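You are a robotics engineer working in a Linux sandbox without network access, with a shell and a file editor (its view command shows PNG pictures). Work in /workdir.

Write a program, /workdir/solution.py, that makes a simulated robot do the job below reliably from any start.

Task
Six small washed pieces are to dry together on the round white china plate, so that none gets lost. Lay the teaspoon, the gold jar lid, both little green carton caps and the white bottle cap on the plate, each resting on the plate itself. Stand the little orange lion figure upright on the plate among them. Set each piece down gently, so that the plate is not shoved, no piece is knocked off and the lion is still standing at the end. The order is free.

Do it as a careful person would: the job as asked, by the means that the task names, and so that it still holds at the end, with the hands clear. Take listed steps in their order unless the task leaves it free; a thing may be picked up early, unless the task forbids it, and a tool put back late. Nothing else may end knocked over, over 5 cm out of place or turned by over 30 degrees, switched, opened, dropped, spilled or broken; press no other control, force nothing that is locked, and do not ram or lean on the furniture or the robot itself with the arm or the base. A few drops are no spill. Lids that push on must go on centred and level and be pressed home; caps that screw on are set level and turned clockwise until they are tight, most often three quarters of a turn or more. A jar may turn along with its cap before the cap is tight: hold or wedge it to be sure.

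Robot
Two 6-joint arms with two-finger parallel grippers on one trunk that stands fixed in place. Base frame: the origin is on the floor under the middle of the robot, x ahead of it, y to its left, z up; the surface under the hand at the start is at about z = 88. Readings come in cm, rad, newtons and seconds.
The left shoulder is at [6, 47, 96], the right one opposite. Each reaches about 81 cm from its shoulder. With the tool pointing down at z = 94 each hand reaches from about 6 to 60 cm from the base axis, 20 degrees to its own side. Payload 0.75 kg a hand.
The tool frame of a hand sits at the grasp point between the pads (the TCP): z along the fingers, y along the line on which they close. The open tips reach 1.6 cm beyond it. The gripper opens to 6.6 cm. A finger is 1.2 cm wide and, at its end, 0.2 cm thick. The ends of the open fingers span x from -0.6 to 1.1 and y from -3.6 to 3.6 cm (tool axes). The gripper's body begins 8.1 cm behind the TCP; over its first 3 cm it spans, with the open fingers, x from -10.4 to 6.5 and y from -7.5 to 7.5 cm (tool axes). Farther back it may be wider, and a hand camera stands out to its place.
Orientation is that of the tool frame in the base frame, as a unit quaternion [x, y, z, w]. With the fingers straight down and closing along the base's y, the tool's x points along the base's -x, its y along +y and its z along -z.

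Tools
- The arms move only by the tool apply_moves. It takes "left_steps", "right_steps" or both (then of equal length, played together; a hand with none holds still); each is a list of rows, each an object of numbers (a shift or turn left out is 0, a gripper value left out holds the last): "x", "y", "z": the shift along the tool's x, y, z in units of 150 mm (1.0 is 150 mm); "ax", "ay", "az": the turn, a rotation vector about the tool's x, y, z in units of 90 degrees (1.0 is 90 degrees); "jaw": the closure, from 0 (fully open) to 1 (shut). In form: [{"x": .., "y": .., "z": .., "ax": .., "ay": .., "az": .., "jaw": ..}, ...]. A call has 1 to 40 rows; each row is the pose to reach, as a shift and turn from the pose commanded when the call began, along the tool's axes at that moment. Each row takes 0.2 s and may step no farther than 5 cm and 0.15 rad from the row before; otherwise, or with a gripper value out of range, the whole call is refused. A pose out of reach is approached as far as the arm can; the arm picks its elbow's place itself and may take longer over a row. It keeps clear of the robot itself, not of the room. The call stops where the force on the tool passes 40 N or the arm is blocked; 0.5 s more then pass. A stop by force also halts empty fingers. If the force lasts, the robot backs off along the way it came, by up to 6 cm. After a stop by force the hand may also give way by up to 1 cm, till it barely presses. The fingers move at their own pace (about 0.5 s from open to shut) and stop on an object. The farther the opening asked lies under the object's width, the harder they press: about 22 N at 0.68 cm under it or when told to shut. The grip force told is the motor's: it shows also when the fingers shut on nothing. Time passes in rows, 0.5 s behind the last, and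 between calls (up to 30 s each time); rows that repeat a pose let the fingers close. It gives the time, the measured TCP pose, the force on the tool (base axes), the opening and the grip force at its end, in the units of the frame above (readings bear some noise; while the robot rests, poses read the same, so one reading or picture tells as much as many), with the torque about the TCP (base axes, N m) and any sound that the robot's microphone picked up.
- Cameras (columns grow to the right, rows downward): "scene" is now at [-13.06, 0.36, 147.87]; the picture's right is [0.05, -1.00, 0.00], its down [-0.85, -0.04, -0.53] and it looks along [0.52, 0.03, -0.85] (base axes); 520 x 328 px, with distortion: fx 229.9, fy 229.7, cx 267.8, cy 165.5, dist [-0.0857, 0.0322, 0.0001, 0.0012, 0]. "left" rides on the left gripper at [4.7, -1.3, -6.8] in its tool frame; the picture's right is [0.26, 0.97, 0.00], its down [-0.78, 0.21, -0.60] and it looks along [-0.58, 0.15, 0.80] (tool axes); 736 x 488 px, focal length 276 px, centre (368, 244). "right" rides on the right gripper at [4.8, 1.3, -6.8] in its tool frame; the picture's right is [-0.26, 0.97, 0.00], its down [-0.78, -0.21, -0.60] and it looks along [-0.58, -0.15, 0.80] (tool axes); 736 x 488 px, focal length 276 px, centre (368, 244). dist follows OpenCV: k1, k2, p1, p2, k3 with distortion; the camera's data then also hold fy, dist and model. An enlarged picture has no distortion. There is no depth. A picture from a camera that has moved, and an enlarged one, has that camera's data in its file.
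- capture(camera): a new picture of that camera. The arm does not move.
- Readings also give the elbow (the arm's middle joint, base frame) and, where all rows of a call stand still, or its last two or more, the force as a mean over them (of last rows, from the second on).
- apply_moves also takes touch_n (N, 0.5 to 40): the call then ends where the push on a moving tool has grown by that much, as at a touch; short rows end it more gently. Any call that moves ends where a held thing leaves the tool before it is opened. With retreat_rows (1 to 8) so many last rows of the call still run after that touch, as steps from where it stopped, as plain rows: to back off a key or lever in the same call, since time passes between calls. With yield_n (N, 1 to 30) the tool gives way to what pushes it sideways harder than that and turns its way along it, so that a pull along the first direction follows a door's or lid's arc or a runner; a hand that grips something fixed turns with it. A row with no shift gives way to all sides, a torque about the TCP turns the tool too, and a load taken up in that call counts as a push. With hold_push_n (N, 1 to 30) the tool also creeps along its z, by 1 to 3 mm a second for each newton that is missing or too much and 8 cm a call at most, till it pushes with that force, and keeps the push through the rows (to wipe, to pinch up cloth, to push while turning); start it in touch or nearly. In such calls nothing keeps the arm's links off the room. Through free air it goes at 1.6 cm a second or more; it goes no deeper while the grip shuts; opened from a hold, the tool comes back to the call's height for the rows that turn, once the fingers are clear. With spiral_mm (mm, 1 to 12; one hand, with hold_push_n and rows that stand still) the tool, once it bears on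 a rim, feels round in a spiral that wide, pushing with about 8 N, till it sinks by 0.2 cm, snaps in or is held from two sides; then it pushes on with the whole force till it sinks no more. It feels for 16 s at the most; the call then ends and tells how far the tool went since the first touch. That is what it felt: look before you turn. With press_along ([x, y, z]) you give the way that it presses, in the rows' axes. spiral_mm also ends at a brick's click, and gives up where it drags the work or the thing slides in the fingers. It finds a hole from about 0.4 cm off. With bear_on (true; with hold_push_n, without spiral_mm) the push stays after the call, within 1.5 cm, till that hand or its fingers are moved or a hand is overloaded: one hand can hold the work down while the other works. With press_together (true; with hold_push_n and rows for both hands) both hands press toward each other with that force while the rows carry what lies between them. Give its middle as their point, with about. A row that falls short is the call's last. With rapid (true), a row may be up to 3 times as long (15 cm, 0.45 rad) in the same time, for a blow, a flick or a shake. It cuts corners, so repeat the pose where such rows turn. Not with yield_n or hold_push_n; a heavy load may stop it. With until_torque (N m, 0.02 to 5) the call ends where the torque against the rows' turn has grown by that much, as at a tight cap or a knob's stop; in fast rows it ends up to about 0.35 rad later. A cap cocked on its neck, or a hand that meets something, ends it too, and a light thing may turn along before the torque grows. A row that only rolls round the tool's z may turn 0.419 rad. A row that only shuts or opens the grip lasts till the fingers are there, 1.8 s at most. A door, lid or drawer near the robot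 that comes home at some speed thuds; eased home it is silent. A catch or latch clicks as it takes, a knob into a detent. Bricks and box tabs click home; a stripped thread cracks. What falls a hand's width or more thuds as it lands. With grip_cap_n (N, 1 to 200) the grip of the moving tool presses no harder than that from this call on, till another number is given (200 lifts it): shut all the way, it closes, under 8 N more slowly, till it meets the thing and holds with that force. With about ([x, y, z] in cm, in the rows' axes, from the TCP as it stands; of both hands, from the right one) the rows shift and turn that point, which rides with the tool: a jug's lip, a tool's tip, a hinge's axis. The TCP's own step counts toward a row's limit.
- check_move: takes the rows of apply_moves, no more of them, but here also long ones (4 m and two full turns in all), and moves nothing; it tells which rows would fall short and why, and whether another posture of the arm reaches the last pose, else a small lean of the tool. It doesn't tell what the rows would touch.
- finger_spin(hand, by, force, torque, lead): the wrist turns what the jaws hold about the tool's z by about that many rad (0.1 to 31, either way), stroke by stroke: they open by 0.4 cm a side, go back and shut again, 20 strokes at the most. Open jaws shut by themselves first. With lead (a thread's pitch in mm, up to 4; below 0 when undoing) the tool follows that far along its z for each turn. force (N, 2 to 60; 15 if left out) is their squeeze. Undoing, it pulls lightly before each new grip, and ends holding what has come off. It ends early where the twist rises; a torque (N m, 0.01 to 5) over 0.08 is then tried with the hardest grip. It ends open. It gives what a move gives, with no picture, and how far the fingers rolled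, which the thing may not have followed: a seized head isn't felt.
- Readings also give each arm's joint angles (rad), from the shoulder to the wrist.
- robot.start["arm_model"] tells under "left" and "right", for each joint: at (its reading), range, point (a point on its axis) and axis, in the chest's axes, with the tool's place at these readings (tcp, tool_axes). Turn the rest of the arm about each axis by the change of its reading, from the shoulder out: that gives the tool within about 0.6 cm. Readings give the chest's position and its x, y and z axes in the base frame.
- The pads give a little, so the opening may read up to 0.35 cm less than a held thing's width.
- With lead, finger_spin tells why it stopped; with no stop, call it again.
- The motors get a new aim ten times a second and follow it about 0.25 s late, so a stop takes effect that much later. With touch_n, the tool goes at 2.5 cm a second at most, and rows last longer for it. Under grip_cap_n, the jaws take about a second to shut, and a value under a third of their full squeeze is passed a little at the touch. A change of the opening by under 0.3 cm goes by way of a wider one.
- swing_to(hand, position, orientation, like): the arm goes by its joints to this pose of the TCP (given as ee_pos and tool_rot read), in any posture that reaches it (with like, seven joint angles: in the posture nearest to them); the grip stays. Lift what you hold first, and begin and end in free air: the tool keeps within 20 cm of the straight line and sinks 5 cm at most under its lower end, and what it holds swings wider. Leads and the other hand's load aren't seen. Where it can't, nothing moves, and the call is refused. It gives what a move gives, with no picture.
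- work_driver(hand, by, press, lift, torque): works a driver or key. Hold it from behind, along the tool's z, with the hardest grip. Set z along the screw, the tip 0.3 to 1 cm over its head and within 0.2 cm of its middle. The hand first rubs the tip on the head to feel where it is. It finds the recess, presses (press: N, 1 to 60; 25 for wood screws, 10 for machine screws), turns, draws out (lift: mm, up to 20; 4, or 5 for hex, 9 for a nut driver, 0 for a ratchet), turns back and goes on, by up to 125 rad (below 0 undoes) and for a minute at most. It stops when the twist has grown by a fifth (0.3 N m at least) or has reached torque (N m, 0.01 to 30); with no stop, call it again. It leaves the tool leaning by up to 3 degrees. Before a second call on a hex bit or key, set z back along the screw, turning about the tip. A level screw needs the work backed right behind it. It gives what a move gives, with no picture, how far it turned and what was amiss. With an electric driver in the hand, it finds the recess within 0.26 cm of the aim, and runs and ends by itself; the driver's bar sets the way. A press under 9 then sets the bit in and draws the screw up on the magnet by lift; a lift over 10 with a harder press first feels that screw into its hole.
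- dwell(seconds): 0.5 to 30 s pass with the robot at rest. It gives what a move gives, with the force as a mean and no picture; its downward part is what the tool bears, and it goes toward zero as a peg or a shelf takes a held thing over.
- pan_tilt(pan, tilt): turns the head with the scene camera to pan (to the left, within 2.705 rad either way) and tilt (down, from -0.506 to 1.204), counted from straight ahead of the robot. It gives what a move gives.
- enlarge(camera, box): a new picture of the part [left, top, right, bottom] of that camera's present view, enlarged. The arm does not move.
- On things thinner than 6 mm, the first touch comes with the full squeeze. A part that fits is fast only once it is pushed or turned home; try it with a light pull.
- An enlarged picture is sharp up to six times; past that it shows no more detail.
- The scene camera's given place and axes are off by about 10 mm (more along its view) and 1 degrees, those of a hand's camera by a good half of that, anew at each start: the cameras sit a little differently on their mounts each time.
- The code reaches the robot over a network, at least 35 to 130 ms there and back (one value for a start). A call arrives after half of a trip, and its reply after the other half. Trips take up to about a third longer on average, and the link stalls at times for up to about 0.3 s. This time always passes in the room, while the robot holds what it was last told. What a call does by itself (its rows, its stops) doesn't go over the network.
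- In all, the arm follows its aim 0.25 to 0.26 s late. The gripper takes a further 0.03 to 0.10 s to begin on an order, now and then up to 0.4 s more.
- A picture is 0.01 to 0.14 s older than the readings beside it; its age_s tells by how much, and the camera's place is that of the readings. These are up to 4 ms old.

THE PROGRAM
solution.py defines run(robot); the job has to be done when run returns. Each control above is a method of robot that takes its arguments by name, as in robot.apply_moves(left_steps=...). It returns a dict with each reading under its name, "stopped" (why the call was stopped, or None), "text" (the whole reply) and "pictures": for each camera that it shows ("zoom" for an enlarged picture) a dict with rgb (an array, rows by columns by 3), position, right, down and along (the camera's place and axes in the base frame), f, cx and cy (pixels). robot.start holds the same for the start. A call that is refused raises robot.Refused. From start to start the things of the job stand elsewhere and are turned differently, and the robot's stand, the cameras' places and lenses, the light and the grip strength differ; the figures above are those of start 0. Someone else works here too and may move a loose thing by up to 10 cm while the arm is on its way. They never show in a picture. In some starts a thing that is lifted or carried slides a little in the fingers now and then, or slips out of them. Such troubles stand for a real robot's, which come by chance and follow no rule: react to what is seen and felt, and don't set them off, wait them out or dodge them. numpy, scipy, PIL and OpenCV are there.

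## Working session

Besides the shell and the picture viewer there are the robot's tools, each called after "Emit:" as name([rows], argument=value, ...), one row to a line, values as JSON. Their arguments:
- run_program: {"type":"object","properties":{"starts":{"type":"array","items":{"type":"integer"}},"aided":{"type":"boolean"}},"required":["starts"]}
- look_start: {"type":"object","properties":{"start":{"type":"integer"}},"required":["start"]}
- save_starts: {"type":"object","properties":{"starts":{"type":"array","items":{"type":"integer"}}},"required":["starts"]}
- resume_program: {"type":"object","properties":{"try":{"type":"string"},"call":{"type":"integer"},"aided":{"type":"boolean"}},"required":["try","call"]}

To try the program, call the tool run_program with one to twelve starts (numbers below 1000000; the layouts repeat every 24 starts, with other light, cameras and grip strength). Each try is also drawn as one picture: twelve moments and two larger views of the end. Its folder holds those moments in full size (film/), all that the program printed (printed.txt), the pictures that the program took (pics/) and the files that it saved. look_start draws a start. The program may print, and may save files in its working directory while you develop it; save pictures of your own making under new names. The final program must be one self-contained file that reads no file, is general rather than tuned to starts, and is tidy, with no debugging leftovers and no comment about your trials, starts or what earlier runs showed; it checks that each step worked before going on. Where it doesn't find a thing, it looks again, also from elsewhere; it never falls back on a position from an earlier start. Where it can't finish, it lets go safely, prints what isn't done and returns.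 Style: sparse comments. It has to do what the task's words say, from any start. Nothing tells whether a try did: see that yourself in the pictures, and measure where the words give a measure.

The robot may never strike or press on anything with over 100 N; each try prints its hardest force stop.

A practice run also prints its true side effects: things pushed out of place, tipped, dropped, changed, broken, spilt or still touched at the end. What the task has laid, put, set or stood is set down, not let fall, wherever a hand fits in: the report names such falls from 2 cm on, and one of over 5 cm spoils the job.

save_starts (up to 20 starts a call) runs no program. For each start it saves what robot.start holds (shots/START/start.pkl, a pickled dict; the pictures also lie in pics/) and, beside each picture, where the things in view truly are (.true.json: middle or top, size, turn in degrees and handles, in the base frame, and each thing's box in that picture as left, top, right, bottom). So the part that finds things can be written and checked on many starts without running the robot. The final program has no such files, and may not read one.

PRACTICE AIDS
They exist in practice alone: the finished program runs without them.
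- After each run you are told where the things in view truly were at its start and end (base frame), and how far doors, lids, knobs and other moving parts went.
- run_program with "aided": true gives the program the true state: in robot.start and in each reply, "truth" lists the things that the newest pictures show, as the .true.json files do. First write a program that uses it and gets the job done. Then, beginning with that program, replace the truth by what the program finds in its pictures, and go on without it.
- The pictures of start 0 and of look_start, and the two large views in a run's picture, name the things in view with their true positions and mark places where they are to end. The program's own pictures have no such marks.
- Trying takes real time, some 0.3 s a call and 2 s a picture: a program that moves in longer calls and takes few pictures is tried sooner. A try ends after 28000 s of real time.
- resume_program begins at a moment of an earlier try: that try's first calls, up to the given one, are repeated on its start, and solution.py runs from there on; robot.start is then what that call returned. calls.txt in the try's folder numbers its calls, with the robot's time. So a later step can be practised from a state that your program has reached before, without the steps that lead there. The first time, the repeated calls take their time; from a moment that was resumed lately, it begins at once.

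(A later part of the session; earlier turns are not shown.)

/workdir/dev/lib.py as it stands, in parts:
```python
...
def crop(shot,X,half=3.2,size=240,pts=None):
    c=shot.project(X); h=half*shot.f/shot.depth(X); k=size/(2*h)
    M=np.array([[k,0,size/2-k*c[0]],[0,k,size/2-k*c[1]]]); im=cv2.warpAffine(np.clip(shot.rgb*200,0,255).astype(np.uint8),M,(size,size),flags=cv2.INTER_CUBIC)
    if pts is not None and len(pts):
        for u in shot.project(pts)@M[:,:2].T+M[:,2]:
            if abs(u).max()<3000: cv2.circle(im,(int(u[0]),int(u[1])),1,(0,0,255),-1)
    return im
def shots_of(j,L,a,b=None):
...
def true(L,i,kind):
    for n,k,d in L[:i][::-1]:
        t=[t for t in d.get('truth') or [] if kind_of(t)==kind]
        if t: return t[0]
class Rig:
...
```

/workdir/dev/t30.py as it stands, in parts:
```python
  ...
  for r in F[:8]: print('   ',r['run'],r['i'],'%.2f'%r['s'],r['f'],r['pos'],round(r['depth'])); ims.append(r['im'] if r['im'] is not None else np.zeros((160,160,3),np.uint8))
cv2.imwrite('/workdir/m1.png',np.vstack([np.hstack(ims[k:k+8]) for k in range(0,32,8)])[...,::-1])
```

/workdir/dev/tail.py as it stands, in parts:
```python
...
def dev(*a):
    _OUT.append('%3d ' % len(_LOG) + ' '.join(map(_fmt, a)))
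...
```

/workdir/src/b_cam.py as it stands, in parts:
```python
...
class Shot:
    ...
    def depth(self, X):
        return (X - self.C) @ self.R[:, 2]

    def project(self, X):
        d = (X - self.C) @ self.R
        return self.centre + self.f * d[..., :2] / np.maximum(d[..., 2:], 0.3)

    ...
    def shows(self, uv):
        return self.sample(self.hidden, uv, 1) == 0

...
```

```bash
cd /workdir/runs; cat > ../dev/v.sh <<'E'
#!/bin/bash
sed -e 's/<kitch[^>]*> //; s/<spray[^>]*> //; s/<tap[^>]*> //' /workdir/runs/$1/dev.txt | grep -v -e glide -e sink ${2:+-e $2} | cut -c1-${W:-190}
E
chmod +x ../dev/v.sh; W=330 ../dev/v.sh 012_start8 | tail -n +1 | head -120
```

```text
  8 seen <plate 47.93,4.47,88.00 yaw0 tilt0 s1.00> <gold 50.33,-18.50,88.00 yaw0 tilt0 s0.96> <teasp 35.65,-30.67,88.00 yaw115 tilt2 s1.00> <green 39.59,20.64,88.00 yaw0 tilt0 s1.00> <green 40.11,-16.33,88.00 yaw0 tilt0 s1.00> <white 30.33,16.62,88.00 yaw0 tilt0 s1.00> <lion 49.81,29.67,88.00 yaw-118 tilt0 s0.97>
 42 seen <plate 47.93,4.47,88.00 yaw0 tilt0 s1.00> <gold 50.32,-18.47,88.00 yaw-0 tilt0 s0.98> <teasp 35.66,-30.65,88.00 yaw115 tilt3 s1.00> <green 39.59,20.64,88.00 yaw0 tilt0 s1.00> <green 40.11,-16.32,88.00 yaw0 tilt0 s1.00> <white 30.33,16.62,88.00 yaw0 tilt0 s1.00> <lion 49.82,29.66,88.00 yaw-123 tilt0 s0.97>
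 42 calibrated [0.20 0.25 0.17] 5
 42 seen <plate 47.67,5.58,88.00 yaw0 tilt0 s1.00> <gold 50.31,-16.86,88.00 yaw0 tilt0 s0.94> <teasp 36.14,-29.02,88.00 yaw116 tilt1 s0.94> <green 39.41,21.27,88.00 yaw0 tilt0 s1.00> <green 40.33,-14.86,88.00 yaw0 tilt0 s1.00> <white 30.40,17.26,88.00 yaw-0 tilt0 s1.00> <lion 49.26,30.17,88.00 yaw-125 tilt0 s0.97>
 42 plan right <gold 50.31,-16.86,88.00 yaw0 tilt0 s0.94> -> <gold 45.26,4.32,88.62 yaw28 tilt0 s0.00> twist 0.00 lean 0.50 gap 6.6 cost 1.00
 44 sight <gold 50.31,-16.86,88.00 yaw0 tilt0 s0.94> <gold 50.26,-16.87,88.09 yaw0 tilt0 s0.85>
 47 sight <gold 50.26,-16.87,88.09 yaw0 tilt0 s0.85> <gold 50.21,-16.91,88.12 yaw0 tilt0 s0.88>
 49 grasp [ 0.02 -0.05 -0.02] [ 49.92 -17.11  89.99   0.6    0.5 ]
 50 gap 6.01
 53 load <gold 45.20,4.12,91.15 yaw18 tilt0 s0.00> <gold 45.18,4.12,91.18 yaw18 tilt1 s0.97>
 54 plate <plate 47.67,5.58,88.00 yaw0 tilt0 s0.81> [ 0.   -0.01  0.  ]
 56 load <gold 45.24,4.23,90.01 yaw18 tilt0 s0.00> <gold 45.22,4.21,90.03 yaw18 tilt0 s0.97>
 59 put -0.12 [-0.04  0.    0.02] <gold 45.30,4.32,88.85 yaw19 tilt0 s0.00> <plate 47.67,5.58,88.00 yaw0 tilt0 s0.81>
 67 seen <plate 47.66,5.59,88.00 yaw0 tilt0 s1.00> <gold 45.44,4.34,88.62 yaw19 tilt0 s1.00> <teasp 36.07,-28.83,88.00 yaw116 tilt3 s1.00> <green 39.40,21.27,88.00 yaw0 tilt0 s1.00> <green 40.32,-14.85,88.00 yaw0 tilt0 s1.00> <white 30.40,17.27,88.00 yaw-0 tilt0 s1.00> <lion 49.24,30.16,88.00 yaw-125 tilt0 s0.97>
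 67 plan right <teasp 36.07,-28.83,88.00 yaw116 tilt3 s1.00> -> <teasp 31.00,0.00,88.00 yaw135 tilt0 s0.00> twist -1.66 lean 0.00 gap 2.5 cost 1.85
 69 sight <teasp 36.07,-28.83,88.00 yaw116 tilt3 s1.00> <teasp 36.19,-28.98,88.02 yaw116 tilt3 s0.70>
 71 sight <teasp 36.19,-28.98,88.02 yaw116 tilt3 s0.70> <teasp 36.24,-29.10,88.04 yaw115 tilt3 s0.59>
 73 grasp [ 0.01 -0.07 -0.01] [ 36.37 -29.54  89.94   5.15   0.  ]
 74 gap 0.54
 77 load <teasp 31.15,-0.00,89.35 yaw135 tilt3 s0.00> <teasp 31.14,-0.01,89.37 yaw134 tilt3 s0.73>
 78 plate <plate 47.68,5.56,88.00 yaw0 tilt0 s0.57> [ 0.02 -0.02 -0.  ]
 80 load <teasp 31.04,0.11,89.22 yaw135 tilt2 s0.00> <teasp 31.05,0.08,89.23 yaw135 tilt1 s0.72>
 84 put -0.02 [-0.02 -0.09 -0.08] <teasp 31.03,0.11,88.08 yaw135 tilt1 s0.00> <plate 47.68,5.56,88.00 yaw0 tilt0 s0.57>
 92 seen <plate 47.66,5.59,88.00 yaw0 tilt0 s1.00> <gold 45.45,4.34,88.62 yaw19 tilt0 s1.00> <teasp 31.03,0.07,88.00 yaw136 tilt1 s0.98> <green 39.40,21.27,88.00 yaw0 tilt0 s1.00> <green 40.32,-14.85,88.00 yaw0 tilt0 s1.00> <white 30.40,17.27,88.00 yaw0 tilt0 s1.00> <lion 49.26,30.16,88.00 yaw-126 tilt0 s0.96>
 92 plan left <teasp 31.03,0.07,88.00 yaw136 tilt1 s0.98> -> <teasp 48.05,10.57,89.50 yaw177 tilt0 s0.00> twist 0.31 lean 0.15 gap 2.5 cost 0.46
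 94 sight <teasp 31.03,0.07,88.00 yaw136 tilt1 s0.98> <teasp 30.98,0.09,88.00 yaw136 tilt1 s0.50>
 96 sight <teasp 30.98,0.09,88.00 yaw136 tilt1 s0.50> <teasp 31.02,0.10,88.04 yaw136 tilt1 s0.63>
 98 grasp [-0.02 -0.03  0.06] [31.25 -0.14 89.95  5.51  0.15]
 99 gap 0.51
101 trouble the left arm was stopped: stopped in row 13 (left hand): the held thing left the tool; the commanded pose is now the measured one
109 seen <plate 47.65,5.59,88.00 yaw0 tilt0 s0.99> <gold 45.45,4.33,88.62 yaw19 tilt0 s1.00> <green 39.40,21.27,88.00 yaw0 tilt0 s1.00> <green 40.32,-14.85,88.00 yaw0 tilt0 s1.00> <white 30.40,17.27,88.00 yaw0 tilt0 s1.00> <lion 49.24,30.17,88.00 yaw-125 tilt0 s0.97> <teasp 42.87,7.32,89.97 yaw165 tilt1 s0.00>
111 seen <plate 47.65,5.59,88.00 yaw0 tilt0 s0.99> <gold 45.45,4.33,88.62 yaw19 tilt0 s1.00> <teasp 38.47,3.77,88.77 yaw146 tilt7 s0.55> <green 39.40,21.27,88.00 yaw0 tilt0 s1.00> <green 40.32,-14.85,88.00 yaw0 tilt0 s1.00> <white 30.40,17.27,88.00 yaw0 tilt0 s1.00> <lion 49.15,30.02,88.00 yaw-123 tilt0 s1.00> <teasp 42.87,7.32,
113 seen <plate 47.65,5.59,88.00 yaw0 tilt0 s0.99> <gold 45.45,4.33,88.62 yaw19 tilt0 s1.00> <teasp 38.46,3.81,88.78 yaw145 tilt10 s0.58> <green 39.40,21.27,88.00 yaw0 tilt0 s1.00> <green 40.32,-14.85,88.00 yaw0 tilt0 s1.00> <white 30.40,17.27,88.00 yaw0 tilt0 s1.00> <lion 49.15,30.02,88.00 yaw-122 tilt0 s1.00> <teasp 42.87,7.32
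115 seen <plate 47.65,5.59,88.00 yaw0 tilt0 s0.99> <gold 45.45,4.33,88.62 yaw19 tilt0 s1.00> <teasp 38.47,3.76,88.77 yaw146 tilt7 s0.57> <green 39.40,21.27,88.00 yaw0 tilt0 s1.00> <green 40.32,-14.85,88.00 yaw0 tilt0 s1.00> <white 30.40,17.27,88.00 yaw0 tilt0 s1.00> <lion 49.15,30.02,88.00 yaw-122 tilt0 s1.00> <teasp 42.87,7.32,
117 seen <plate 47.76,5.51,88.00 yaw0 tilt0 s1.00> <gold 45.45,4.33,88.62 yaw19 tilt0 s1.00> <teasp 38.46,3.74,88.74 yaw145 tilt7 s0.59> <green 39.40,21.27,88.00 yaw0 tilt0 s1.00> <green 40.32,-14.85,88.00 yaw0 tilt0 s1.00> <white 30.40,17.27,88.00 yaw0 tilt0 s1.00> <lion 49.15,30.02,88.00 yaw-123 tilt0 s1.00> <teasp 42.87,7.32,
119 seen <plate 47.76,5.51,88.00 yaw0 tilt0 s1.00> <gold 45.45,4.33,88.62 yaw19 tilt0 s1.00> <teasp 38.47,3.76,88.75 yaw145 tilt8 s0.57> <green 39.40,21.27,88.00 yaw0 tilt0 s1.00> <green 40.32,-14.85,88.00 yaw0 tilt0 s1.00> <white 30.40,17.27,88.00 yaw0 tilt0 s1.00> <lion 49.15,30.02,88.00 yaw-123 tilt0 s1.00> <teasp 42.87,7.32,
121 seen <plate 47.76,5.51,88.00 yaw0 tilt0 s1.00> <gold 45.45,4.33,88.62 yaw19 tilt0 s1.00> <teasp 38.46,3.75,88.74 yaw146 tilt7 s0.58> <green 39.40,21.27,88.00 yaw0 tilt0 s1.00> <green 40.32,-14.85,88.00 yaw0 tilt0 s1.00> <white 30.40,17.27,88.00 yaw0 tilt0 s1.00> <lion 49.15,30.02,88.00 yaw-123 tilt0 s1.00> <teasp 42.87,7.32,
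124 seen <plate 47.76,5.51,88.00 yaw0 tilt0 s1.00> <gold 45.45,4.34,88.62 yaw19 tilt0 s1.00> <teasp 38.46,3.74,88.74 yaw146 tilt7 s0.58> <green 39.40,21.27,88.00 yaw0 tilt0 s1.00> <green 40.32,-14.86,88.00 yaw0 tilt0 s1.00> <white 30.40,17.27,88.00 yaw0 tilt0 s1.00> <lion 49.15,30.02,88.00 yaw-122 tilt0 s1.00> <teasp 42.87,7.32,
126 seen <plate 47.76,5.51,88.00 yaw0 tilt0 s1.00> <gold 45.45,4.34,88.62 yaw19 tilt0 s1.00> <teasp 38.46,3.74,88.74 yaw146 tilt7 s0.59> <green 39.40,21.27,88.00 yaw0 tilt0 s1.00> <green 40.32,-14.85,88.00 yaw0 tilt0 s1.00> <white 30.40,17.27,88.00 yaw0 tilt0 s1.00> <lion 49.15,30.02,88.00 yaw-122 tilt0 s1.00> <teasp 42.87,7.32,
127 plan left <green 39.40,21.27,88.00 yaw0 tilt0 s1.00> -> <green 52.92,7.03,88.76 yaw21 tilt0 s0.00> twist 0.00 lean 0.40 gap 4.6 cost 1.24
129 sight <green 39.40,21.27,88.00 yaw0 tilt0 s1.00> <green 39.32,21.28,88.13 yaw0 tilt0 s1.00>
131 sight <green 39.32,21.28,88.13 yaw0 tilt0 s1.00> <green 39.29,21.33,88.19 yaw0 tilt0 s1.00>
133 grasp [ 0.04 -0.06 -0.06] [39.06 21.5  90.01 -0.66  0.4 ]
134 gap 2.62
137 load <green 52.89,7.09,91.08 yaw31 tilt0 s0.00> <green 52.91,7.09,90.98 yaw31 tilt0 s1.00>
138 plate <plate 47.66,5.60,88.00 yaw0 tilt0 s0.86> [-0.1   0.09 -0.  ]
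141 load <green 52.80,7.14,89.72 yaw31 tilt0 s0.00> <green 52.79,7.14,89.73 yaw31 tilt1 s1.00>
143 put -0.01 [ 0.02 -0.08 -0.09] <green 52.81,7.20,88.90 yaw32 tilt0 s0.00> <plate 47.66,5.60,88.00 yaw0 tilt0 s0.86>
151 seen <plate 47.65,5.59,88.00 yaw0 tilt0 s1.00> <gold 45.44,4.33,88.62 yaw19 tilt0 s1.00> <green 40.31,-14.85,88.00 yaw0 tilt0 s1.00> <green 52.95,7.10,88.69 yaw32 tilt3 s1.00> <white 30.40,17.27,88.00 yaw0 tilt0 s1.00> <lion 49.24,30.16,88.00 yaw-124 tilt0 s0.97> <teasp 38.36,3.83,88.74 yaw146 tilt7 s0.00>
153 seen <plate 47.65,5.59,88.00 yaw0 tilt0 s1.00> <gold 45.44,4.33,88.62 yaw19 tilt0 s1.00> <green 40.32,-14.85,88.00 yaw0 tilt0 s1.00> <green 52.95,7.10,88.69 yaw32 tilt3 s1.00> <white 30.40,17.26,88.00 yaw0 tilt0 s1.00> <lion 49.27,30.16,88.00 yaw-126 tilt0 s0.93> <teasp 38.36,3.83,88.74 yaw146 tilt7 s0.00>
155 seen <plate 47.65,5.59,88.00 yaw0 tilt0 s1.00> <gold 45.44,4.34,88.62 yaw19 tilt0 s1.00> <green 40.32,-14.85,88.00 yaw0 tilt0 s1.00> <green 52.95,7.10,88.69 yaw32 tilt3 s1.00> <white 30.40,17.27,88.00 yaw0 tilt0 s1.00> <lion 49.24,30.16,88.00 yaw-125 tilt0 s0.97> <teasp 38.36,3.83,88.74 yaw146 tilt7 s0.00>
157 seen <plate 47.65,5.59,88.00 yaw0 tilt0 s1.00> <gold 45.44,4.34,88.62 yaw19 tilt0 s1.00> <green 40.32,-14.85,88.00 yaw0 tilt0 s1.00> <green 52.95,7.10,88.69 yaw32 tilt3 s1.00> <white 30.40,17.27,88.00 yaw0 tilt0 s1.00> <lion 49.21,30.15,88.00 yaw-125 tilt0 s0.97> <teasp 38.36,3.83,88.74 yaw146 tilt7 s0.00>
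159 seen <plate 47.65,5.59,88.00 yaw0 tilt0 s1.00> <gold 45.44,4.34,88.62 yaw19 tilt0 s1.00> <green 40.32,-14.85,88.00 yaw0 tilt0 s1.00> <green 52.95,7.10,88.69 yaw32 tilt3 s1.00> <white 30.40,17.27,88.00 yaw0 tilt0 s1.00> <lion 49.21,30.14,88.00 yaw-125 tilt0 s0.97> <teasp 38.36,3.83,88.74 yaw146 tilt7 s0.00>
161 seen <plate 47.65,5.59,88.00 yaw0 tilt0 s1.00> <gold 45.44,4.34,88.62 yaw19 tilt0 s1.00> <green 40.32,-14.85,88.00 yaw0 tilt0 s1.00> <green 52.95,7.10,88.69 yaw32 tilt3 s1.00> <white 30.40,17.26,88.00 yaw0 tilt0 s1.00> <lion 49.21,30.15,88.00 yaw-125 tilt0 s0.97> <teasp 38.36,3.83,88.74 yaw146 tilt7 s0.00>
164 seen <plate 47.65,5.59,88.00 yaw0 tilt0 s1.00> <gold 45.44,4.34,88.62 yaw19 tilt0 s1.00> <green 40.32,-14.85,88.00 yaw0 tilt0 s1.00> <green 52.95,7.10,88.69 yaw32 tilt3 s1.00> <white 30.40,17.26,88.00 yaw0 tilt0 s1.00> <lion 49.21,30.14,88.00 yaw-125 tilt0 s0.97> <teasp 38.36,3.83,88.74 yaw146 tilt7 s0.00>
166 seen <plate 47.65,5.59,88.00 yaw0 tilt0 s1.00> <gold 45.44,4.34,88.62 yaw19 tilt0 s1.00> <green 40.32,-14.85,88.00 yaw0 tilt0 s1.00> <green 52.95,7.10,88.69 yaw32 tilt3 s1.00> <white 30.40,17.27,88.00 yaw0 tilt0 s1.00> <lion 49.21,30.14,88.00 yaw-125 tilt0 s0.97> <teasp 38.36,3.83,88.74 yaw146 tilt7 s0.00>
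167 plan right <green 40.32,-14.85,88.00 yaw0 tilt0 s1.00> -> <green 49.50,0.10,88.91 yaw40 tilt0 s0.00> twist 0.00 lean 0.58 gap 4.6 cost 1.68
169 sight <green 40.32,-14.85,88.00 yaw0 tilt0 s1.00> <green 40.24,-14.87,88.18 yaw0 tilt0 s1.00>
171 sight <green 40.24,-14.87,88.18 yaw0 tilt0 s1.00> <green 40.13,-14.93,88.23 yaw0 tilt0 s1.00>
173 grasp [-0.01  0.01 -0.02] [ 39.78 -15.26  89.98   0.75   0.58]
174 gap 2.64
177 load <green 49.57,0.04,91.10 yaw38 tilt0 s0.00> <green 49.54,0.11,91.13 yaw39 tilt2 s0.94>
178 plate <plate 47.66,5.58,88.00 yaw0 tilt0 s0.91> [ 0.   -0.01  0.  ]
180 load <green 49.43,0.01,90.30 yaw39 tilt0 s0.00> <green 49.43,-0.00,90.31 yaw39 tilt1 s1.00>
182 put -0.21 [-0.15  0.01  0.11] <green 49.66,0.08,89.17 yaw38 tilt0 s0.00> <plate 47.66,5.58,88.00 yaw0 tilt0 s0.91>
190 seen <plate 47.66,5.59,88.00 yaw0 tilt0 s1.00> <gold 45.44,4.33,88.62 yaw19 tilt0 s1.00> <green 52.95,7.10,88.69 yaw32 tilt3 s1.00> <green 49.54,0.20,88.77 yaw38 tilt7 s0.81> <white 30.40,17.27,88.00 yaw0 tilt0 s1.00> <lion 49.26,30.17,88.00 yaw-125 tilt0 s0.96> <teasp 38.37,3.82,88.74 yaw146 tilt7 s0.00>
192 seen <plate 47.66,5.59,88.00 yaw0 tilt0 s1.00> <gold 45.45,4.34,88.62 yaw19 tilt0 s1.00> <teasp 37.55,4.71,88.71 yaw154 tilt20 s0.47> <green 52.97,7.10,88.69 yaw32 tilt3 s1.00> <green 49.53,0.21,88.77 yaw38 tilt7 s0.86> <white 30.40,17.26,88.00 yaw-0 tilt0 s1.00> <lion 49.24,30.16,88.00 yaw-125 tilt0 s0.97>
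194 seen <plate 47.66,5.59,88.00 yaw0 tilt0 s1.00> <gold 45.45,4.34,88.62 yaw19 tilt0 s1.00> <teasp 37.55,4.73,88.72 yaw154 tilt21 s0.48> <green 52.96,7.10,88.69 yaw32 tilt3 s1.00> <green 49.51,0.33,88.77 yaw38 tilt7 s0.97> <white 30.40,17.26,88.00 yaw-0 tilt0 s1.00> <lion 49.24,30.17,88.00 yaw-125 tilt0 s0.97>
196 seen <plate 47.66,5.59,88.00 yaw0 tilt0 s1.00> <gold 45.45,4.34,88.62 yaw19 tilt0 s1.00> <teasp 37.55,4.73,88.72 yaw154 tilt21 s0.48> <green 52.96,7.10,88.69 yaw32 tilt3 s1.00> <green 49.51,0.33,88.77 yaw38 tilt7 s0.97> <white 30.40,17.26,88.00 yaw-0 tilt0 s1.00> <lion 49.22,30.12,88.00 yaw-125 tilt0 s0.97>
198 seen <plate 47.66,5.59,88.00 yaw0 tilt0 s1.00> <gold 45.45,4.33,88.62 yaw19 tilt0 s1.00> <teasp 37.55,4.73,88.72 yaw154 tilt21 s0.48> <green 52.97,7.11,88.69 yaw32 tilt3 s1.00> <green 49.51,0.33,88.77 yaw38 tilt7 s0.97> <white 30.40,17.26,88.00 yaw-0 tilt0 s1.00> <lion 49.22,30.13,88.00 yaw-125 tilt0 s0.97>
200 seen <plate 47.66,5.59,88.00 yaw0 tilt0 s1.00> <gold 45.45,4.33,88.62 yaw19 tilt0 s1.00> <teasp 37.55,4.73,88.72 yaw154 tilt21 s0.48> <green 52.96,7.10,88.69 yaw32 tilt3 s1.00> <green 49.51,0.33,88.77 yaw38 tilt7 s1.00> <white 30.40,17.27,88.00 yaw-0 tilt0 s1.00> <lion 49.22,30.12,88.00 yaw-125 tilt0 s0.97>
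203 seen <plate 47.66,5.59,88.00 yaw0 tilt0 s1.00> <gold 45.45,4.33,88.62 yaw19 tilt0 s1.00> <teasp 37.55,4.73,88.72 yaw154 tilt21 s0.48> <green 52.96,7.10,88.69 yaw32 tilt3 s1.00> <green 49.51,0.33,88.77 yaw38 tilt7 s1.00> <white 30.40,17.26,88.00 yaw-0 tilt0 s1.00> <lion 49.22,30.12,88.00 yaw-125 tilt0 s0.97>
205 seen <plate 47.66,5.59,88.00 yaw0 tilt0 s1.00> <gold 45.45,4.33,88.62 yaw19 tilt0 s1.00> <teasp 37.55,4.73,88.72 yaw154 tilt21 s0.48> <green 52.97,7.11,88.69 yaw32 tilt3 s1.00> <green 49.51,0.33,88.77 yaw38 tilt7 s1.00> <white 30.40,17.27,88.00 yaw-0 tilt0 s1.00> <lion 49.22,30.12,88.00 yaw-126 tilt0 s0.97>
206 plan left <white 30.40,17.27,88.00 yaw-0 tilt0 s1.00> -> <white 53.26,2.71,89.24 yaw-146 tilt0 s0.00> twist 0.00 lean 0.50 gap 5.4 cost 2.31
208 sight <white 30.40,17.27,88.00 yaw-0 tilt0 s1.00> <white 30.32,17.31,88.12 yaw0 tilt0 s0.63>
210 sight <white 30.32,17.31,88.12 yaw0 tilt0 s0.63> <white 30.43,17.22,88.08 yaw-0 tilt0 s0.90>
212 grasp [ 0.03 -0.03  0.15] [30.27 17.42 89.99 -0.88  0.5 ]
213 gap 3.32
216 load <white 53.28,2.77,91.09 yaw25 tilt0 s0.00> <white 53.32,2.78,91.16 yaw25 tilt2 s1.00>
217 plate <plate 47.64,5.59,88.00 yaw-0 tilt0 s0.75> [-0.02 -0.01  0.  ]
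220 load <white 53.29,2.70,90.26 yaw25 tilt2 s0.00> <white 53.29,2.70,90.27 yaw25 tilt2 s0.98>
222 put -0.14 [ 0.1  -0.02  0.04] <white 53.15,2.76,89.20 yaw25 tilt2 s0.00> <plate 47.64,5.59,88.00 yaw-0 tilt0 s0.75>
230 seen <plate 47.65,5.59,88.00 yaw-0 tilt0 s1.00> <gold 45.45,4.34,88.62 yaw19 tilt0 s1.00> <green 52.97,7.11,88.69 yaw32 tilt3 s1.00> <green 49.53,0.21,88.77 yaw38 tilt7 s0.90> <white 53.12,2.60,88.90 yaw26 tilt10 s1.00> <lion 49.26,30.17,88.00 yaw-125 tilt0 s0.97> <teasp 37.55,4.73,88.72 yaw154 tilt21 s0.00>
232 seen <plate 47.65,5.59,88.00 yaw-0 tilt0 s1.00> <gold 45.45,4.34,88.62 yaw19 tilt0 s1.00> <green 52.94,7.10,88.69 yaw32 tilt3 s1.00> <green 49.53,0.20,88.77 yaw38 tilt7 s0.86> <white 53.12,2.60,88.90 yaw26 tilt10 s1.00> <lion 49.24,30.17,88.00 yaw-125 tilt0 s0.97> <teasp 37.55,4.73,88.72 yaw154 tilt21 s0.00>
234 seen <plate 47.65,5.59,88.00 yaw-0 tilt0 s1.00> <gold 45.45,4.34,88.62 yaw19 tilt0 s1.00> <green 52.97,7.11,88.69 yaw32 tilt3 s1.00> <green 49.51,0.36,88.77 yaw38 tilt7 s1.00> <white 53.12,2.60,88.90 yaw26 tilt10 s1.00> <lion 49.24,30.16,88.00 yaw-125 tilt0 s0.97> <teasp 37.55,4.73,88.72 yaw154 tilt21 s0.00>
236 seen <plate 47.65,5.59,88.00 yaw-0 tilt0 s1.00> <gold 45.45,4.33,88.62 yaw19 tilt0 s1.00> <green 52.95,7.10,88.69 yaw32 tilt3 s1.00> <green 49.50,0.36,88.77 yaw38 tilt7 s1.00> <white 53.12,2.60,88.90 yaw26 tilt10 s1.00> <lion 49.18,30.13,88.00 yaw-125 tilt0 s0.97> <teasp 37.55,4.73,88.72 yaw154 tilt21 s0.00>
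238 seen <plate 47.65,5.59,88.00 yaw-0 tilt0 s1.00> <gold 45.45,4.33,88.62 yaw19 tilt0 s1.00> <green 52.98,7.11,88.69 yaw32 tilt3 s1.00> <green 49.51,0.36,88.77 yaw38 tilt7 s1.00> <white 53.12,2.60,88.90 yaw26 tilt10 s1.00> <lion 49.18,30.13,88.00 yaw-126 tilt0 s0.97> <teasp 37.55,4.73,88.72 yaw154 tilt21 s0.00>
240 seen <plate 47.65,5.59,88.00 yaw-0 tilt0 s1.00> <gold 45.45,4.33,88.62 yaw19 tilt0 s1.00> <green 52.95,7.11,88.69 yaw32 tilt3 s1.00> <green 49.51,0.36,88.77 yaw38 tilt7 s1.00> <white 53.12,2.60,88.90 yaw26 tilt10 s1.00> <lion 49.18,30.13,88.00 yaw-126 tilt0 s0.97> <teasp 37.55,4.73,88.72 yaw154 tilt21 s0.00>
243 seen <plate 47.65,5.59,88.00 yaw-0 tilt0 s1.00> <gold 45.45,4.33,88.62 yaw19 tilt0 s1.00> <green 52.97,7.11,88.69 yaw32 tilt3 s1.00> <green 49.51,0.36,88.77 yaw38 tilt7 s1.00> <white 53.12,2.60,88.90 yaw26 tilt10 s1.00> <lion 49.26,30.16,88.00 yaw-125 tilt0 s0.97> <teasp 37.55,4.73,88.72 yaw154 tilt21 s0.00>
245 seen <plate 47.65,5.59,88.00 yaw-0 tilt0 s1.00> <gold 45.45,4.33,88.62 yaw19 tilt0 s1.00> <green 52.94,7.10,88.69 yaw32 tilt3 s1.00> <green 49.51,0.36,88.77 yaw38 tilt7 s1.00> <white 53.12,2.60,88.90 yaw26 tilt10 s1.00> <lion 49.18,30.13,88.00 yaw-126 tilt0 s0.97> <teasp 37.55,4.73,88.72 yaw154 tilt21 s0.00>
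246 plan left <lion 49.18,30.13,88.00 yaw-126 tilt0 s0.97> -> <lion 49.26,8.96,88.62 yaw-145 tilt0 s0.00> twist 0.00 lean 0.30 gap 5.4 cost 1.16
248 sight <lion 49.18,30.13,88.00 yaw-126 tilt0 s0.97> <lion 49.20,30.14,87.98 yaw-122 tilt0 s0.89>
250 sight <lion 49.20,30.14,87.98 yaw-122 tilt0 s0.89> <lion 49.21,30.16,87.96 yaw-122 tilt0 s0.93>
252 grasp [0.04 0.04 0.03] [49.26 30.14 90.62 -0.37  0.3 ]
253 gap 3.19
256 load <lion 49.44,8.92,91.32 yaw-91 tilt0 s0.00> <lion 49.38,8.86,91.32 yaw-98 tilt1 s0.90>
257 plate <plate 47.65,5.59,88.00 yaw-0 tilt0 s0.83> [-0.01 -0.   -0.  ]
259 load <lion 49.23,8.82,89.96 yaw-98 tilt1 s0.00> <lion 49.25,8.83,89.94 yaw-99 tilt1 s0.91>
261 put -0.04 [0.07 0.05 0.14] <lion 49.20,8.86,88.51 yaw-99 tilt1 s0.00> <plate 47.65,5.59,88.00 yaw-0 tilt0 s0.83>
269 seen <plate 47.65,5.59,88.00 yaw-0 tilt0 s1.00> <gold 45.47,4.36,88.62 yaw19 tilt0 s1.00> <green 49.53,0.21,88.77 yaw38 tilt7 s0.81> <green 52.84,7.16,88.69 yaw32 tilt3 s0.71> <white 53.12,2.60,88.90 yaw26 tilt10 s1.00> <lion 49.20,8.76,88.62 yaw-97 tilt0 s0.97> <teasp 37.55,4.73,88.72 yaw154 tilt21 s0.00>
271 seen <plate 47.65,5.59,88.00 yaw-0 tilt0 s1.00> <gold 45.47,4.36,88.62 yaw19 tilt0 s1.00> <green 49.47,0.30,88.77 yaw38 tilt7 s0.84> <green 52.84,7.16,88.69 yaw32 tilt3 s0.71> <white 53.12,2.60,88.90 yaw26 tilt10 s1.00> <lion 49.20,8.76,88.62 yaw-97 tilt0 s0.97> <teasp 37.55,4.73,88.72 yaw154 tilt21 s0.00>
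273 seen <plate 47.65,5.59,88.00 yaw-0 tilt0 s1.00> <gold 45.47,4.37,88.62 yaw19 tilt0 s1.00> <green 49.52,0.35,88.77 yaw38 tilt7 s1.00> <green 52.84,7.16,88.69 yaw32 tilt3 s0.71> <white 53.12,2.60,88.90 yaw26 tilt10 s1.00> <lion 49.21,8.79,88.62 yaw-96 tilt0 s0.98> <teasp 37.55,4.73,88.72 yaw154 tilt21 s0.00>
275 seen <plate 47.65,5.59,88.00 yaw-0 tilt0 s0.99> <gold 45.48,4.37,88.62 yaw19 tilt0 s1.00> <green 49.52,0.36,88.77 yaw38 tilt7 s0.97> <green 52.84,7.16,88.69 yaw32 tilt3 s0.71> <white 53.12,2.60,88.90 yaw26 tilt10 s1.00> <lion 49.21,8.79,88.62 yaw-96 tilt0 s0.98> <teasp 37.55,4.73,88.72 yaw154 tilt21 s0.00>
277 seen <plate 47.65,5.59,88.00 yaw-0 tilt0 s0.99> <gold 45.48,4.37,88.62 yaw19 tilt0 s1.00> <green 49.52,0.35,88.77 yaw38 tilt7 s1.00> <green 52.84,7.15,88.69 yaw32 tilt3 s0.71> <white 53.12,2.60,88.90 yaw26 tilt10 s1.00> <lion 49.21,8.79,88.62 yaw-96 tilt0 s0.98> <teasp 37.55,4.73,88.72 yaw154 tilt21 s0.00>
279 seen <plate 47.65,5.59,88.00 yaw-0 tilt0 s0.99> <gold 45.47,4.37,88.62 yaw19 tilt0 s1.00> <green 49.52,0.35,88.77 yaw38 tilt7 s1.00> <green 52.91,7.20,88.69 yaw32 tilt3 s0.75> <white 53.12,2.60,88.90 yaw26 tilt10 s1.00> <lion 49.21,8.79,88.62 yaw-96 tilt0 s0.98> <teasp 37.55,4.73,88.72 yaw154 tilt21 s0.00>
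282 seen <plate 47.65,5.59,88.00 yaw-0 tilt0 s0.99> <gold 45.48,4.36,88.62 yaw19 tilt0 s1.00> <green 49.52,0.35,88.77 yaw38 tilt7 s1.00> <green 52.91,7.20,88.69 yaw32 tilt3 s0.78> <white 53.12,2.60,88.90 yaw26 tilt10 s1.00> <lion 49.21,8.79,88.62 yaw-96 tilt0 s0.98> <teasp 37.55,4.73,88.72 yaw154 tilt21 s0.00>
284 seen <plate 47.66,5.59,88.00 yaw-0 tilt0 s1.00> <gold 45.48,4.36,88.62 yaw19 tilt0 s1.00> <green 49.52,0.36,88.77 yaw38 tilt7 s1.00> <green 52.91,7.20,88.69 yaw32 tilt3 s0.78> <white 53.12,2.60,88.90 yaw26 tilt10 s1.00> <lion 49.21,8.79,88.62 yaw-96 tilt0 s0.98> <teasp 37.55,4.73,88.72 yaw154 tilt21 s0.00>
289 seen <plate 47.66,5.59,88.00 yaw-0 tilt0 s1.00> <gold 45.47,4.37,88.62 yaw19 tilt0 s1.00> <green 49.54,0.22,88.77 yaw38 tilt7 s0.86> <green 52.84,7.16,88.69 yaw32 tilt3 s0.67> <white 53.12,2.60,88.90 yaw26 tilt10 s1.00> <lion 49.18,8.75,88.62 yaw-96 tilt0 s0.97> <teasp 37.55,4.73,88.72 yaw154 tilt21 s0.00>
291 seen <plate 47.66,5.59,88.00 yaw-0 tilt0 s1.00> <gold 45.47,4.37,88.62 yaw19 tilt0 s1.00> <green 49.53,0.21,88.77 yaw38 tilt7 s0.90> <green 52.84,7.16,88.69 yaw32 tilt3 s0.67> <white 53.12,2.60,88.90 yaw26 tilt10 s1.00> <lion 49.18,8.75,88.62 yaw-96 tilt0 s0.97> <teasp 37.55,4.73,88.72 yaw154 tilt21 s0.00>
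293 seen <plate 47.65,5.59,88.00 yaw-0 tilt0 s1.00> <gold 45.47,4.37,88.62 yaw19 tilt0 s1.00> <green 49.52,0.34,88.77 yaw38 tilt7 s1.00> <green 52.83,7.16,88.69 yaw32 tilt3 s0.67> <white 53.12,2.60,88.90 yaw26 tilt10 s1.00> <lion 49.18,8.75,88.62 yaw-96 tilt0 s0.97> <teasp 37.55,4.73,88.72 yaw154 tilt21 s0.00>
295 seen <plate 47.65,5.59,88.00 yaw-0 tilt0 s1.00> <gold 45.48,4.37,88.62 yaw19 tilt0 s1.00> <green 49.51,0.34,88.77 yaw38 tilt7 s1.00> <green 52.84,7.16,88.69 yaw32 tilt3 s0.62> <white 53.12,2.60,88.90 yaw26 tilt10 s1.00> <lion 49.18,8.75,88.62 yaw-96 tilt0 s0.97> <teasp 37.55,4.73,88.72 yaw154 tilt21 s0.00>
297 seen <plate 47.66,5.59,88.00 yaw-0 tilt0 s1.00> <gold 45.47,4.37,88.62 yaw19 tilt0 s1.00> <green 49.51,0.34,88.77 yaw38 tilt7 s1.00> <green 52.87,7.19,88.69 yaw32 tilt3 s0.69> <white 53.12,2.60,88.90 yaw26 tilt10 s1.00> <lion 49.18,8.75,88.62 yaw-96 tilt0 s0.97> <teasp 37.55,4.73,88.72 yaw154 tilt21 s0.00>
299 seen <plate 47.66,5.59,88.00 yaw-0 tilt0 s1.00> <gold 45.47,4.37,88.62 yaw19 tilt0 s1.00> <green 49.51,0.34,88.77 yaw38 tilt7 s1.00> <green 52.88,7.19,88.69 yaw32 tilt3 s0.69> <white 53.12,2.60,88.90 yaw26 tilt10 s1.00> <lion 49.18,8.75,88.62 yaw-96 tilt0 s0.97> <teasp 37.55,4.73,88.72 yaw154 tilt21 s0.00>
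301 seen <plate 47.66,5.59,88.00 yaw-0 tilt0 s1.00> <gold 45.47,4.37,88.62 yaw19 tilt0 s1.00> <green 49.51,0.34,88.77 yaw38 tilt7 s1.00> <green 52.88,7.19,88.69 yaw32 tilt3 s0.75> <white 53.12,2.60,88.90 yaw26 tilt10 s1.00> <lion 49.18,8.75,88.62 yaw-96 tilt0 s0.97> <teasp 37.55,4.73,88.72 yaw154 tilt21 s0.00>
304 seen <plate 47.66,5.59,88.00 yaw-0 tilt0 s1.00> <gold 45.47,4.37,88.62 yaw19 tilt0 s1.00> <green 49.51,0.34,88.77 yaw38 tilt7 s1.00> <green 52.88,7.19,88.69 yaw32 tilt3 s0.75> <white 53.12,2.60,88.90 yaw26 tilt10 s1.00> <lion 49.17,8.75,88.62 yaw-96 tilt0 s0.97> <teasp 37.55,4.73,88.72 yaw154 tilt21 s0.00>
306 seen <plate 47.66,5.59,88.00 yaw-0 tilt0 s1.00> <gold 45.47,4.37,88.62 yaw19 tilt0 s1.00> <green 49.49,0.40,88.77 yaw38 tilt7 s1.00> <green 52.89,7.19,88.69 yaw32 tilt3 s0.75> <white 53.12,2.60,88.90 yaw26 tilt10 s1.00> <lion 49.18,8.75,88.62 yaw-96 tilt0 s0.97> <teasp 37.55,4.73,88.72 yaw154 tilt21 s0.00>
311 seen <plate 47.66,5.59,88.00 yaw-0 tilt0 s0.99> <gold 45.47,4.37,88.62 yaw19 tilt0 s1.00> <green 49.53,0.21,88.77 yaw38 tilt7 s0.90> <green 52.84,7.16,88.69 yaw32 tilt3 s0.67> <white 53.12,2.60,88.90 yaw26 tilt10 s1.00> <lion 49.18,8.75,88.62 yaw-96 tilt0 s0.97> <teasp 37.55,4.73,88.72 yaw154 tilt21 s0.00>
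313 seen <plate 47.66,5.59,88.00 yaw-0 tilt0 s0.99> <gold 45.47,4.37,88.62 yaw19 tilt0 s1.00> <green 49.53,0.21,88.77 yaw38 tilt7 s0.90> <green 52.84,7.16,88.69 yaw32 tilt3 s0.67> <white 53.12,2.60,88.90 yaw26 tilt10 s1.00> <lion 49.18,8.75,88.62 yaw-96 tilt0 s0.97> <teasp 37.55,4.73,88.72 yaw154 tilt21 s0.00>
315 seen <plate 47.66,5.59,88.00 yaw-0 tilt0 s0.99> <gold 45.47,4.37,88.62 yaw19 tilt0 s1.00> <green 49.53,0.21,88.77 yaw38 tilt7 s0.90> <green 52.84,7.15,88.69 yaw32 tilt3 s0.67> <white 53.12,2.60,88.90 yaw26 tilt10 s1.00> <lion 49.18,8.75,88.62 yaw-96 tilt0 s0.97> <teasp 37.55,4.73,88.72 yaw154 tilt21 s0.00>
317 seen <plate 47.66,5.59,88.00 yaw-0 tilt0 s0.99> <gold 45.47,4.36,88.62 yaw19 tilt0 s1.00> <green 49.51,0.37,88.77 yaw38 tilt7 s0.91> <green 52.84,7.15,88.69 yaw32 tilt3 s0.67> <white 53.12,2.60,88.90 yaw26 tilt10 s1.00> <lion 49.18,8.75,88.62 yaw-96 tilt0 s0.97> <teasp 37.55,4.73,88.72 yaw154 tilt21 s0.00>
```

View /workdir/runs/012_start8/film.png

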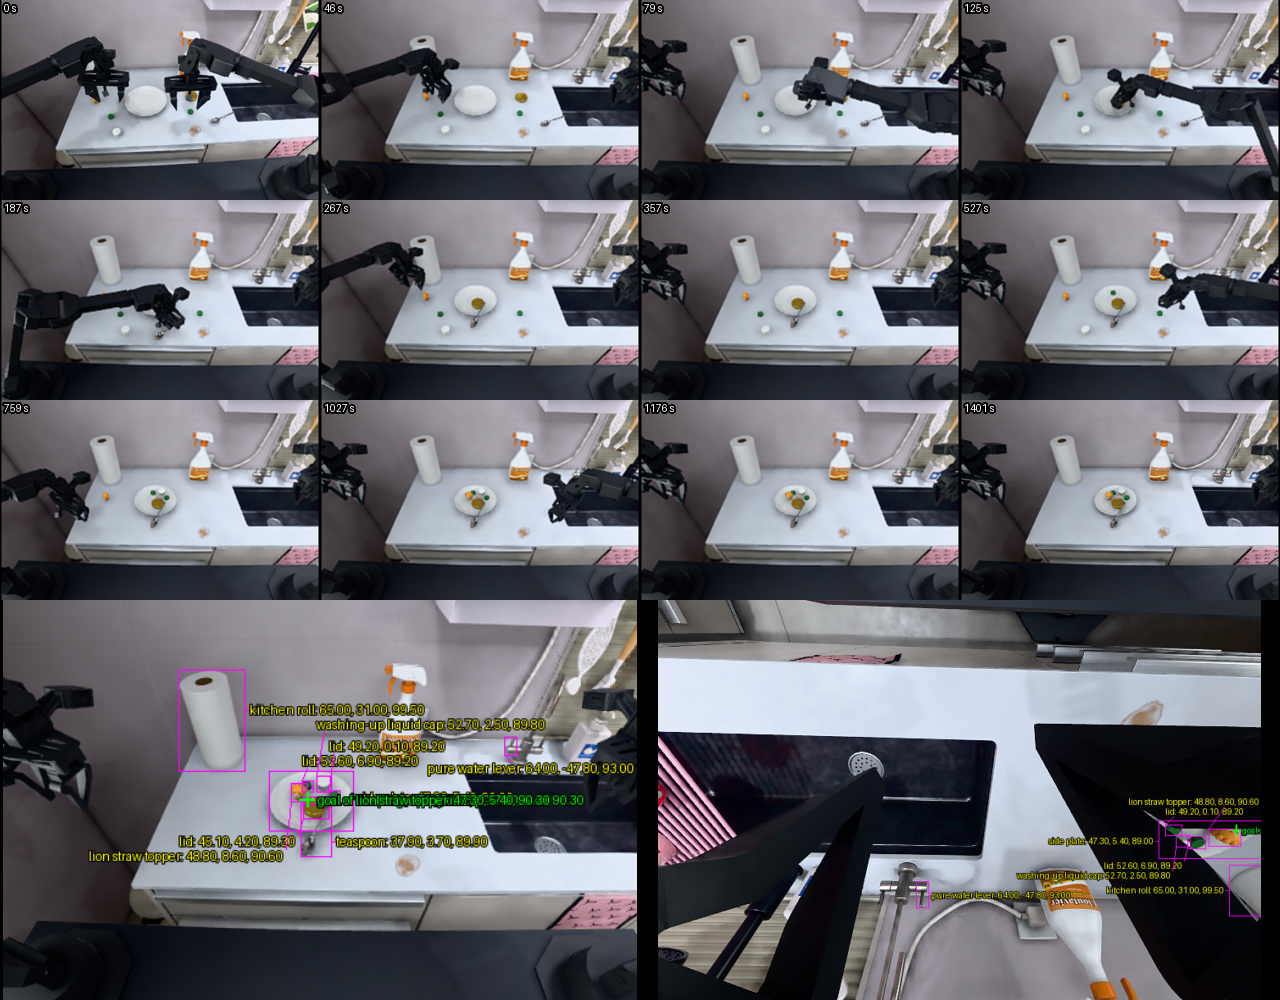

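```bash
cd /workdir/dev; export OMP_NUM_THREADS=1 OPENBLAS_NUM_THREADS=1; cat cal.py; cat moves.py; python cal.py 012_start8; cat > t40.py <<'E'
from lib import *
j=Rig('012_start8'); S=shots_of(j,j.L,100,126)
for i in (99,100,101,102,109): 
    n,k,d=j.L[i-1]; print(i,n,d.get('left_finger_gap'),d.get('left_grasp_force'),d.get('stopped'), d.get('text','')[-200:].replace('\n',' ') if i==101 else '')
t=true(j.L,112,'spoon'); print(t)
X=np.array([38.3,3.8,89.5])
ims=[crop(s,X,9,400) for i,s in S if s.shows(s.project(X)[None,None]).all() and s.depth(X)>0][:6]
print([i for i,s in S if s.shows(s.project(X)[None,None]).all()])
while len(ims)<6: ims.append(ims[0]*0)
cv2.imwrite('/workdir/m1.png',cv2.cvtColor(np.vstack([np.hstack(ims[:3]),np.hstack(ims[3:6])]),cv2.COLOR_RGB2BGR))
E
python t40.py
```

```text
from lib import *
for run in sys.argv[1:]:
    j=replay(run,42)
    pickle.dump([j.scene.eye.x]+[(a.eye.x,a.eye.offset,a.eye.bias,a.eye.frame) for a in j.arms],open(f'cal_{run}.pkl','wb')); print(run,j.scene.eye.x)
from lib import *
# print every change of the true place of the plate (or of a named kind)
def moves(run,kinds=('plate',),tol=0.05):
    st,L=rec(run); last={}
    for i,(n,kw,d) in enumerate(L):
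        for t in d.get('truth') or []:
            k=kind_of(t)
            if k in kinds:
                v=np.r_[t['centre'],t['yaw']/10,t.get('tilt',0)/10]
                if k not in last or np.abs(v-last[k]).max()>tol: print(run,i+1,n,k,t['centre'],t['yaw'],t.get('tilt'))
                last[k]=v
if __name__=='__main__':
    for r in sys.argv[2:]: moves(r,sys.argv[1].split(','))
012_start8 [-0.   -0.01 -0.01 -0.72 -0.13  1.83]
99 apply_moves 0.51 31.2 None 
100 apply_moves 0.51 30.8 None 
101 apply_moves 0.0 11.1 stopped in row 13 (left hand): the held thing left the tool; the commanded pose is now the measured one 01] chest axes: [[1.0, 0.0, 0.0], [0.0, 1.0, 0.0], [0.0, 0.0, 1.0]] head pan, tilt: [0.0, 0.798] stopped in row 13 (left hand): the held thing left the tool; the commanded pose is now the measured one
102 apply_moves 0.0 10.1 None 
109 enlarge None None None 
{'name': 'teaspoon', 'centre': [37.9, 3.7, 89.9], 'size': [14.0, 2.9, 1.4], 'yaw': 157.0, 'tilt': 15, 'foot_top_z': [87.4, 92.4], 'handles': [[39.6, 2.9, 90.3]]}
[106, 107, 108, 111, 113, 115, 121]
```

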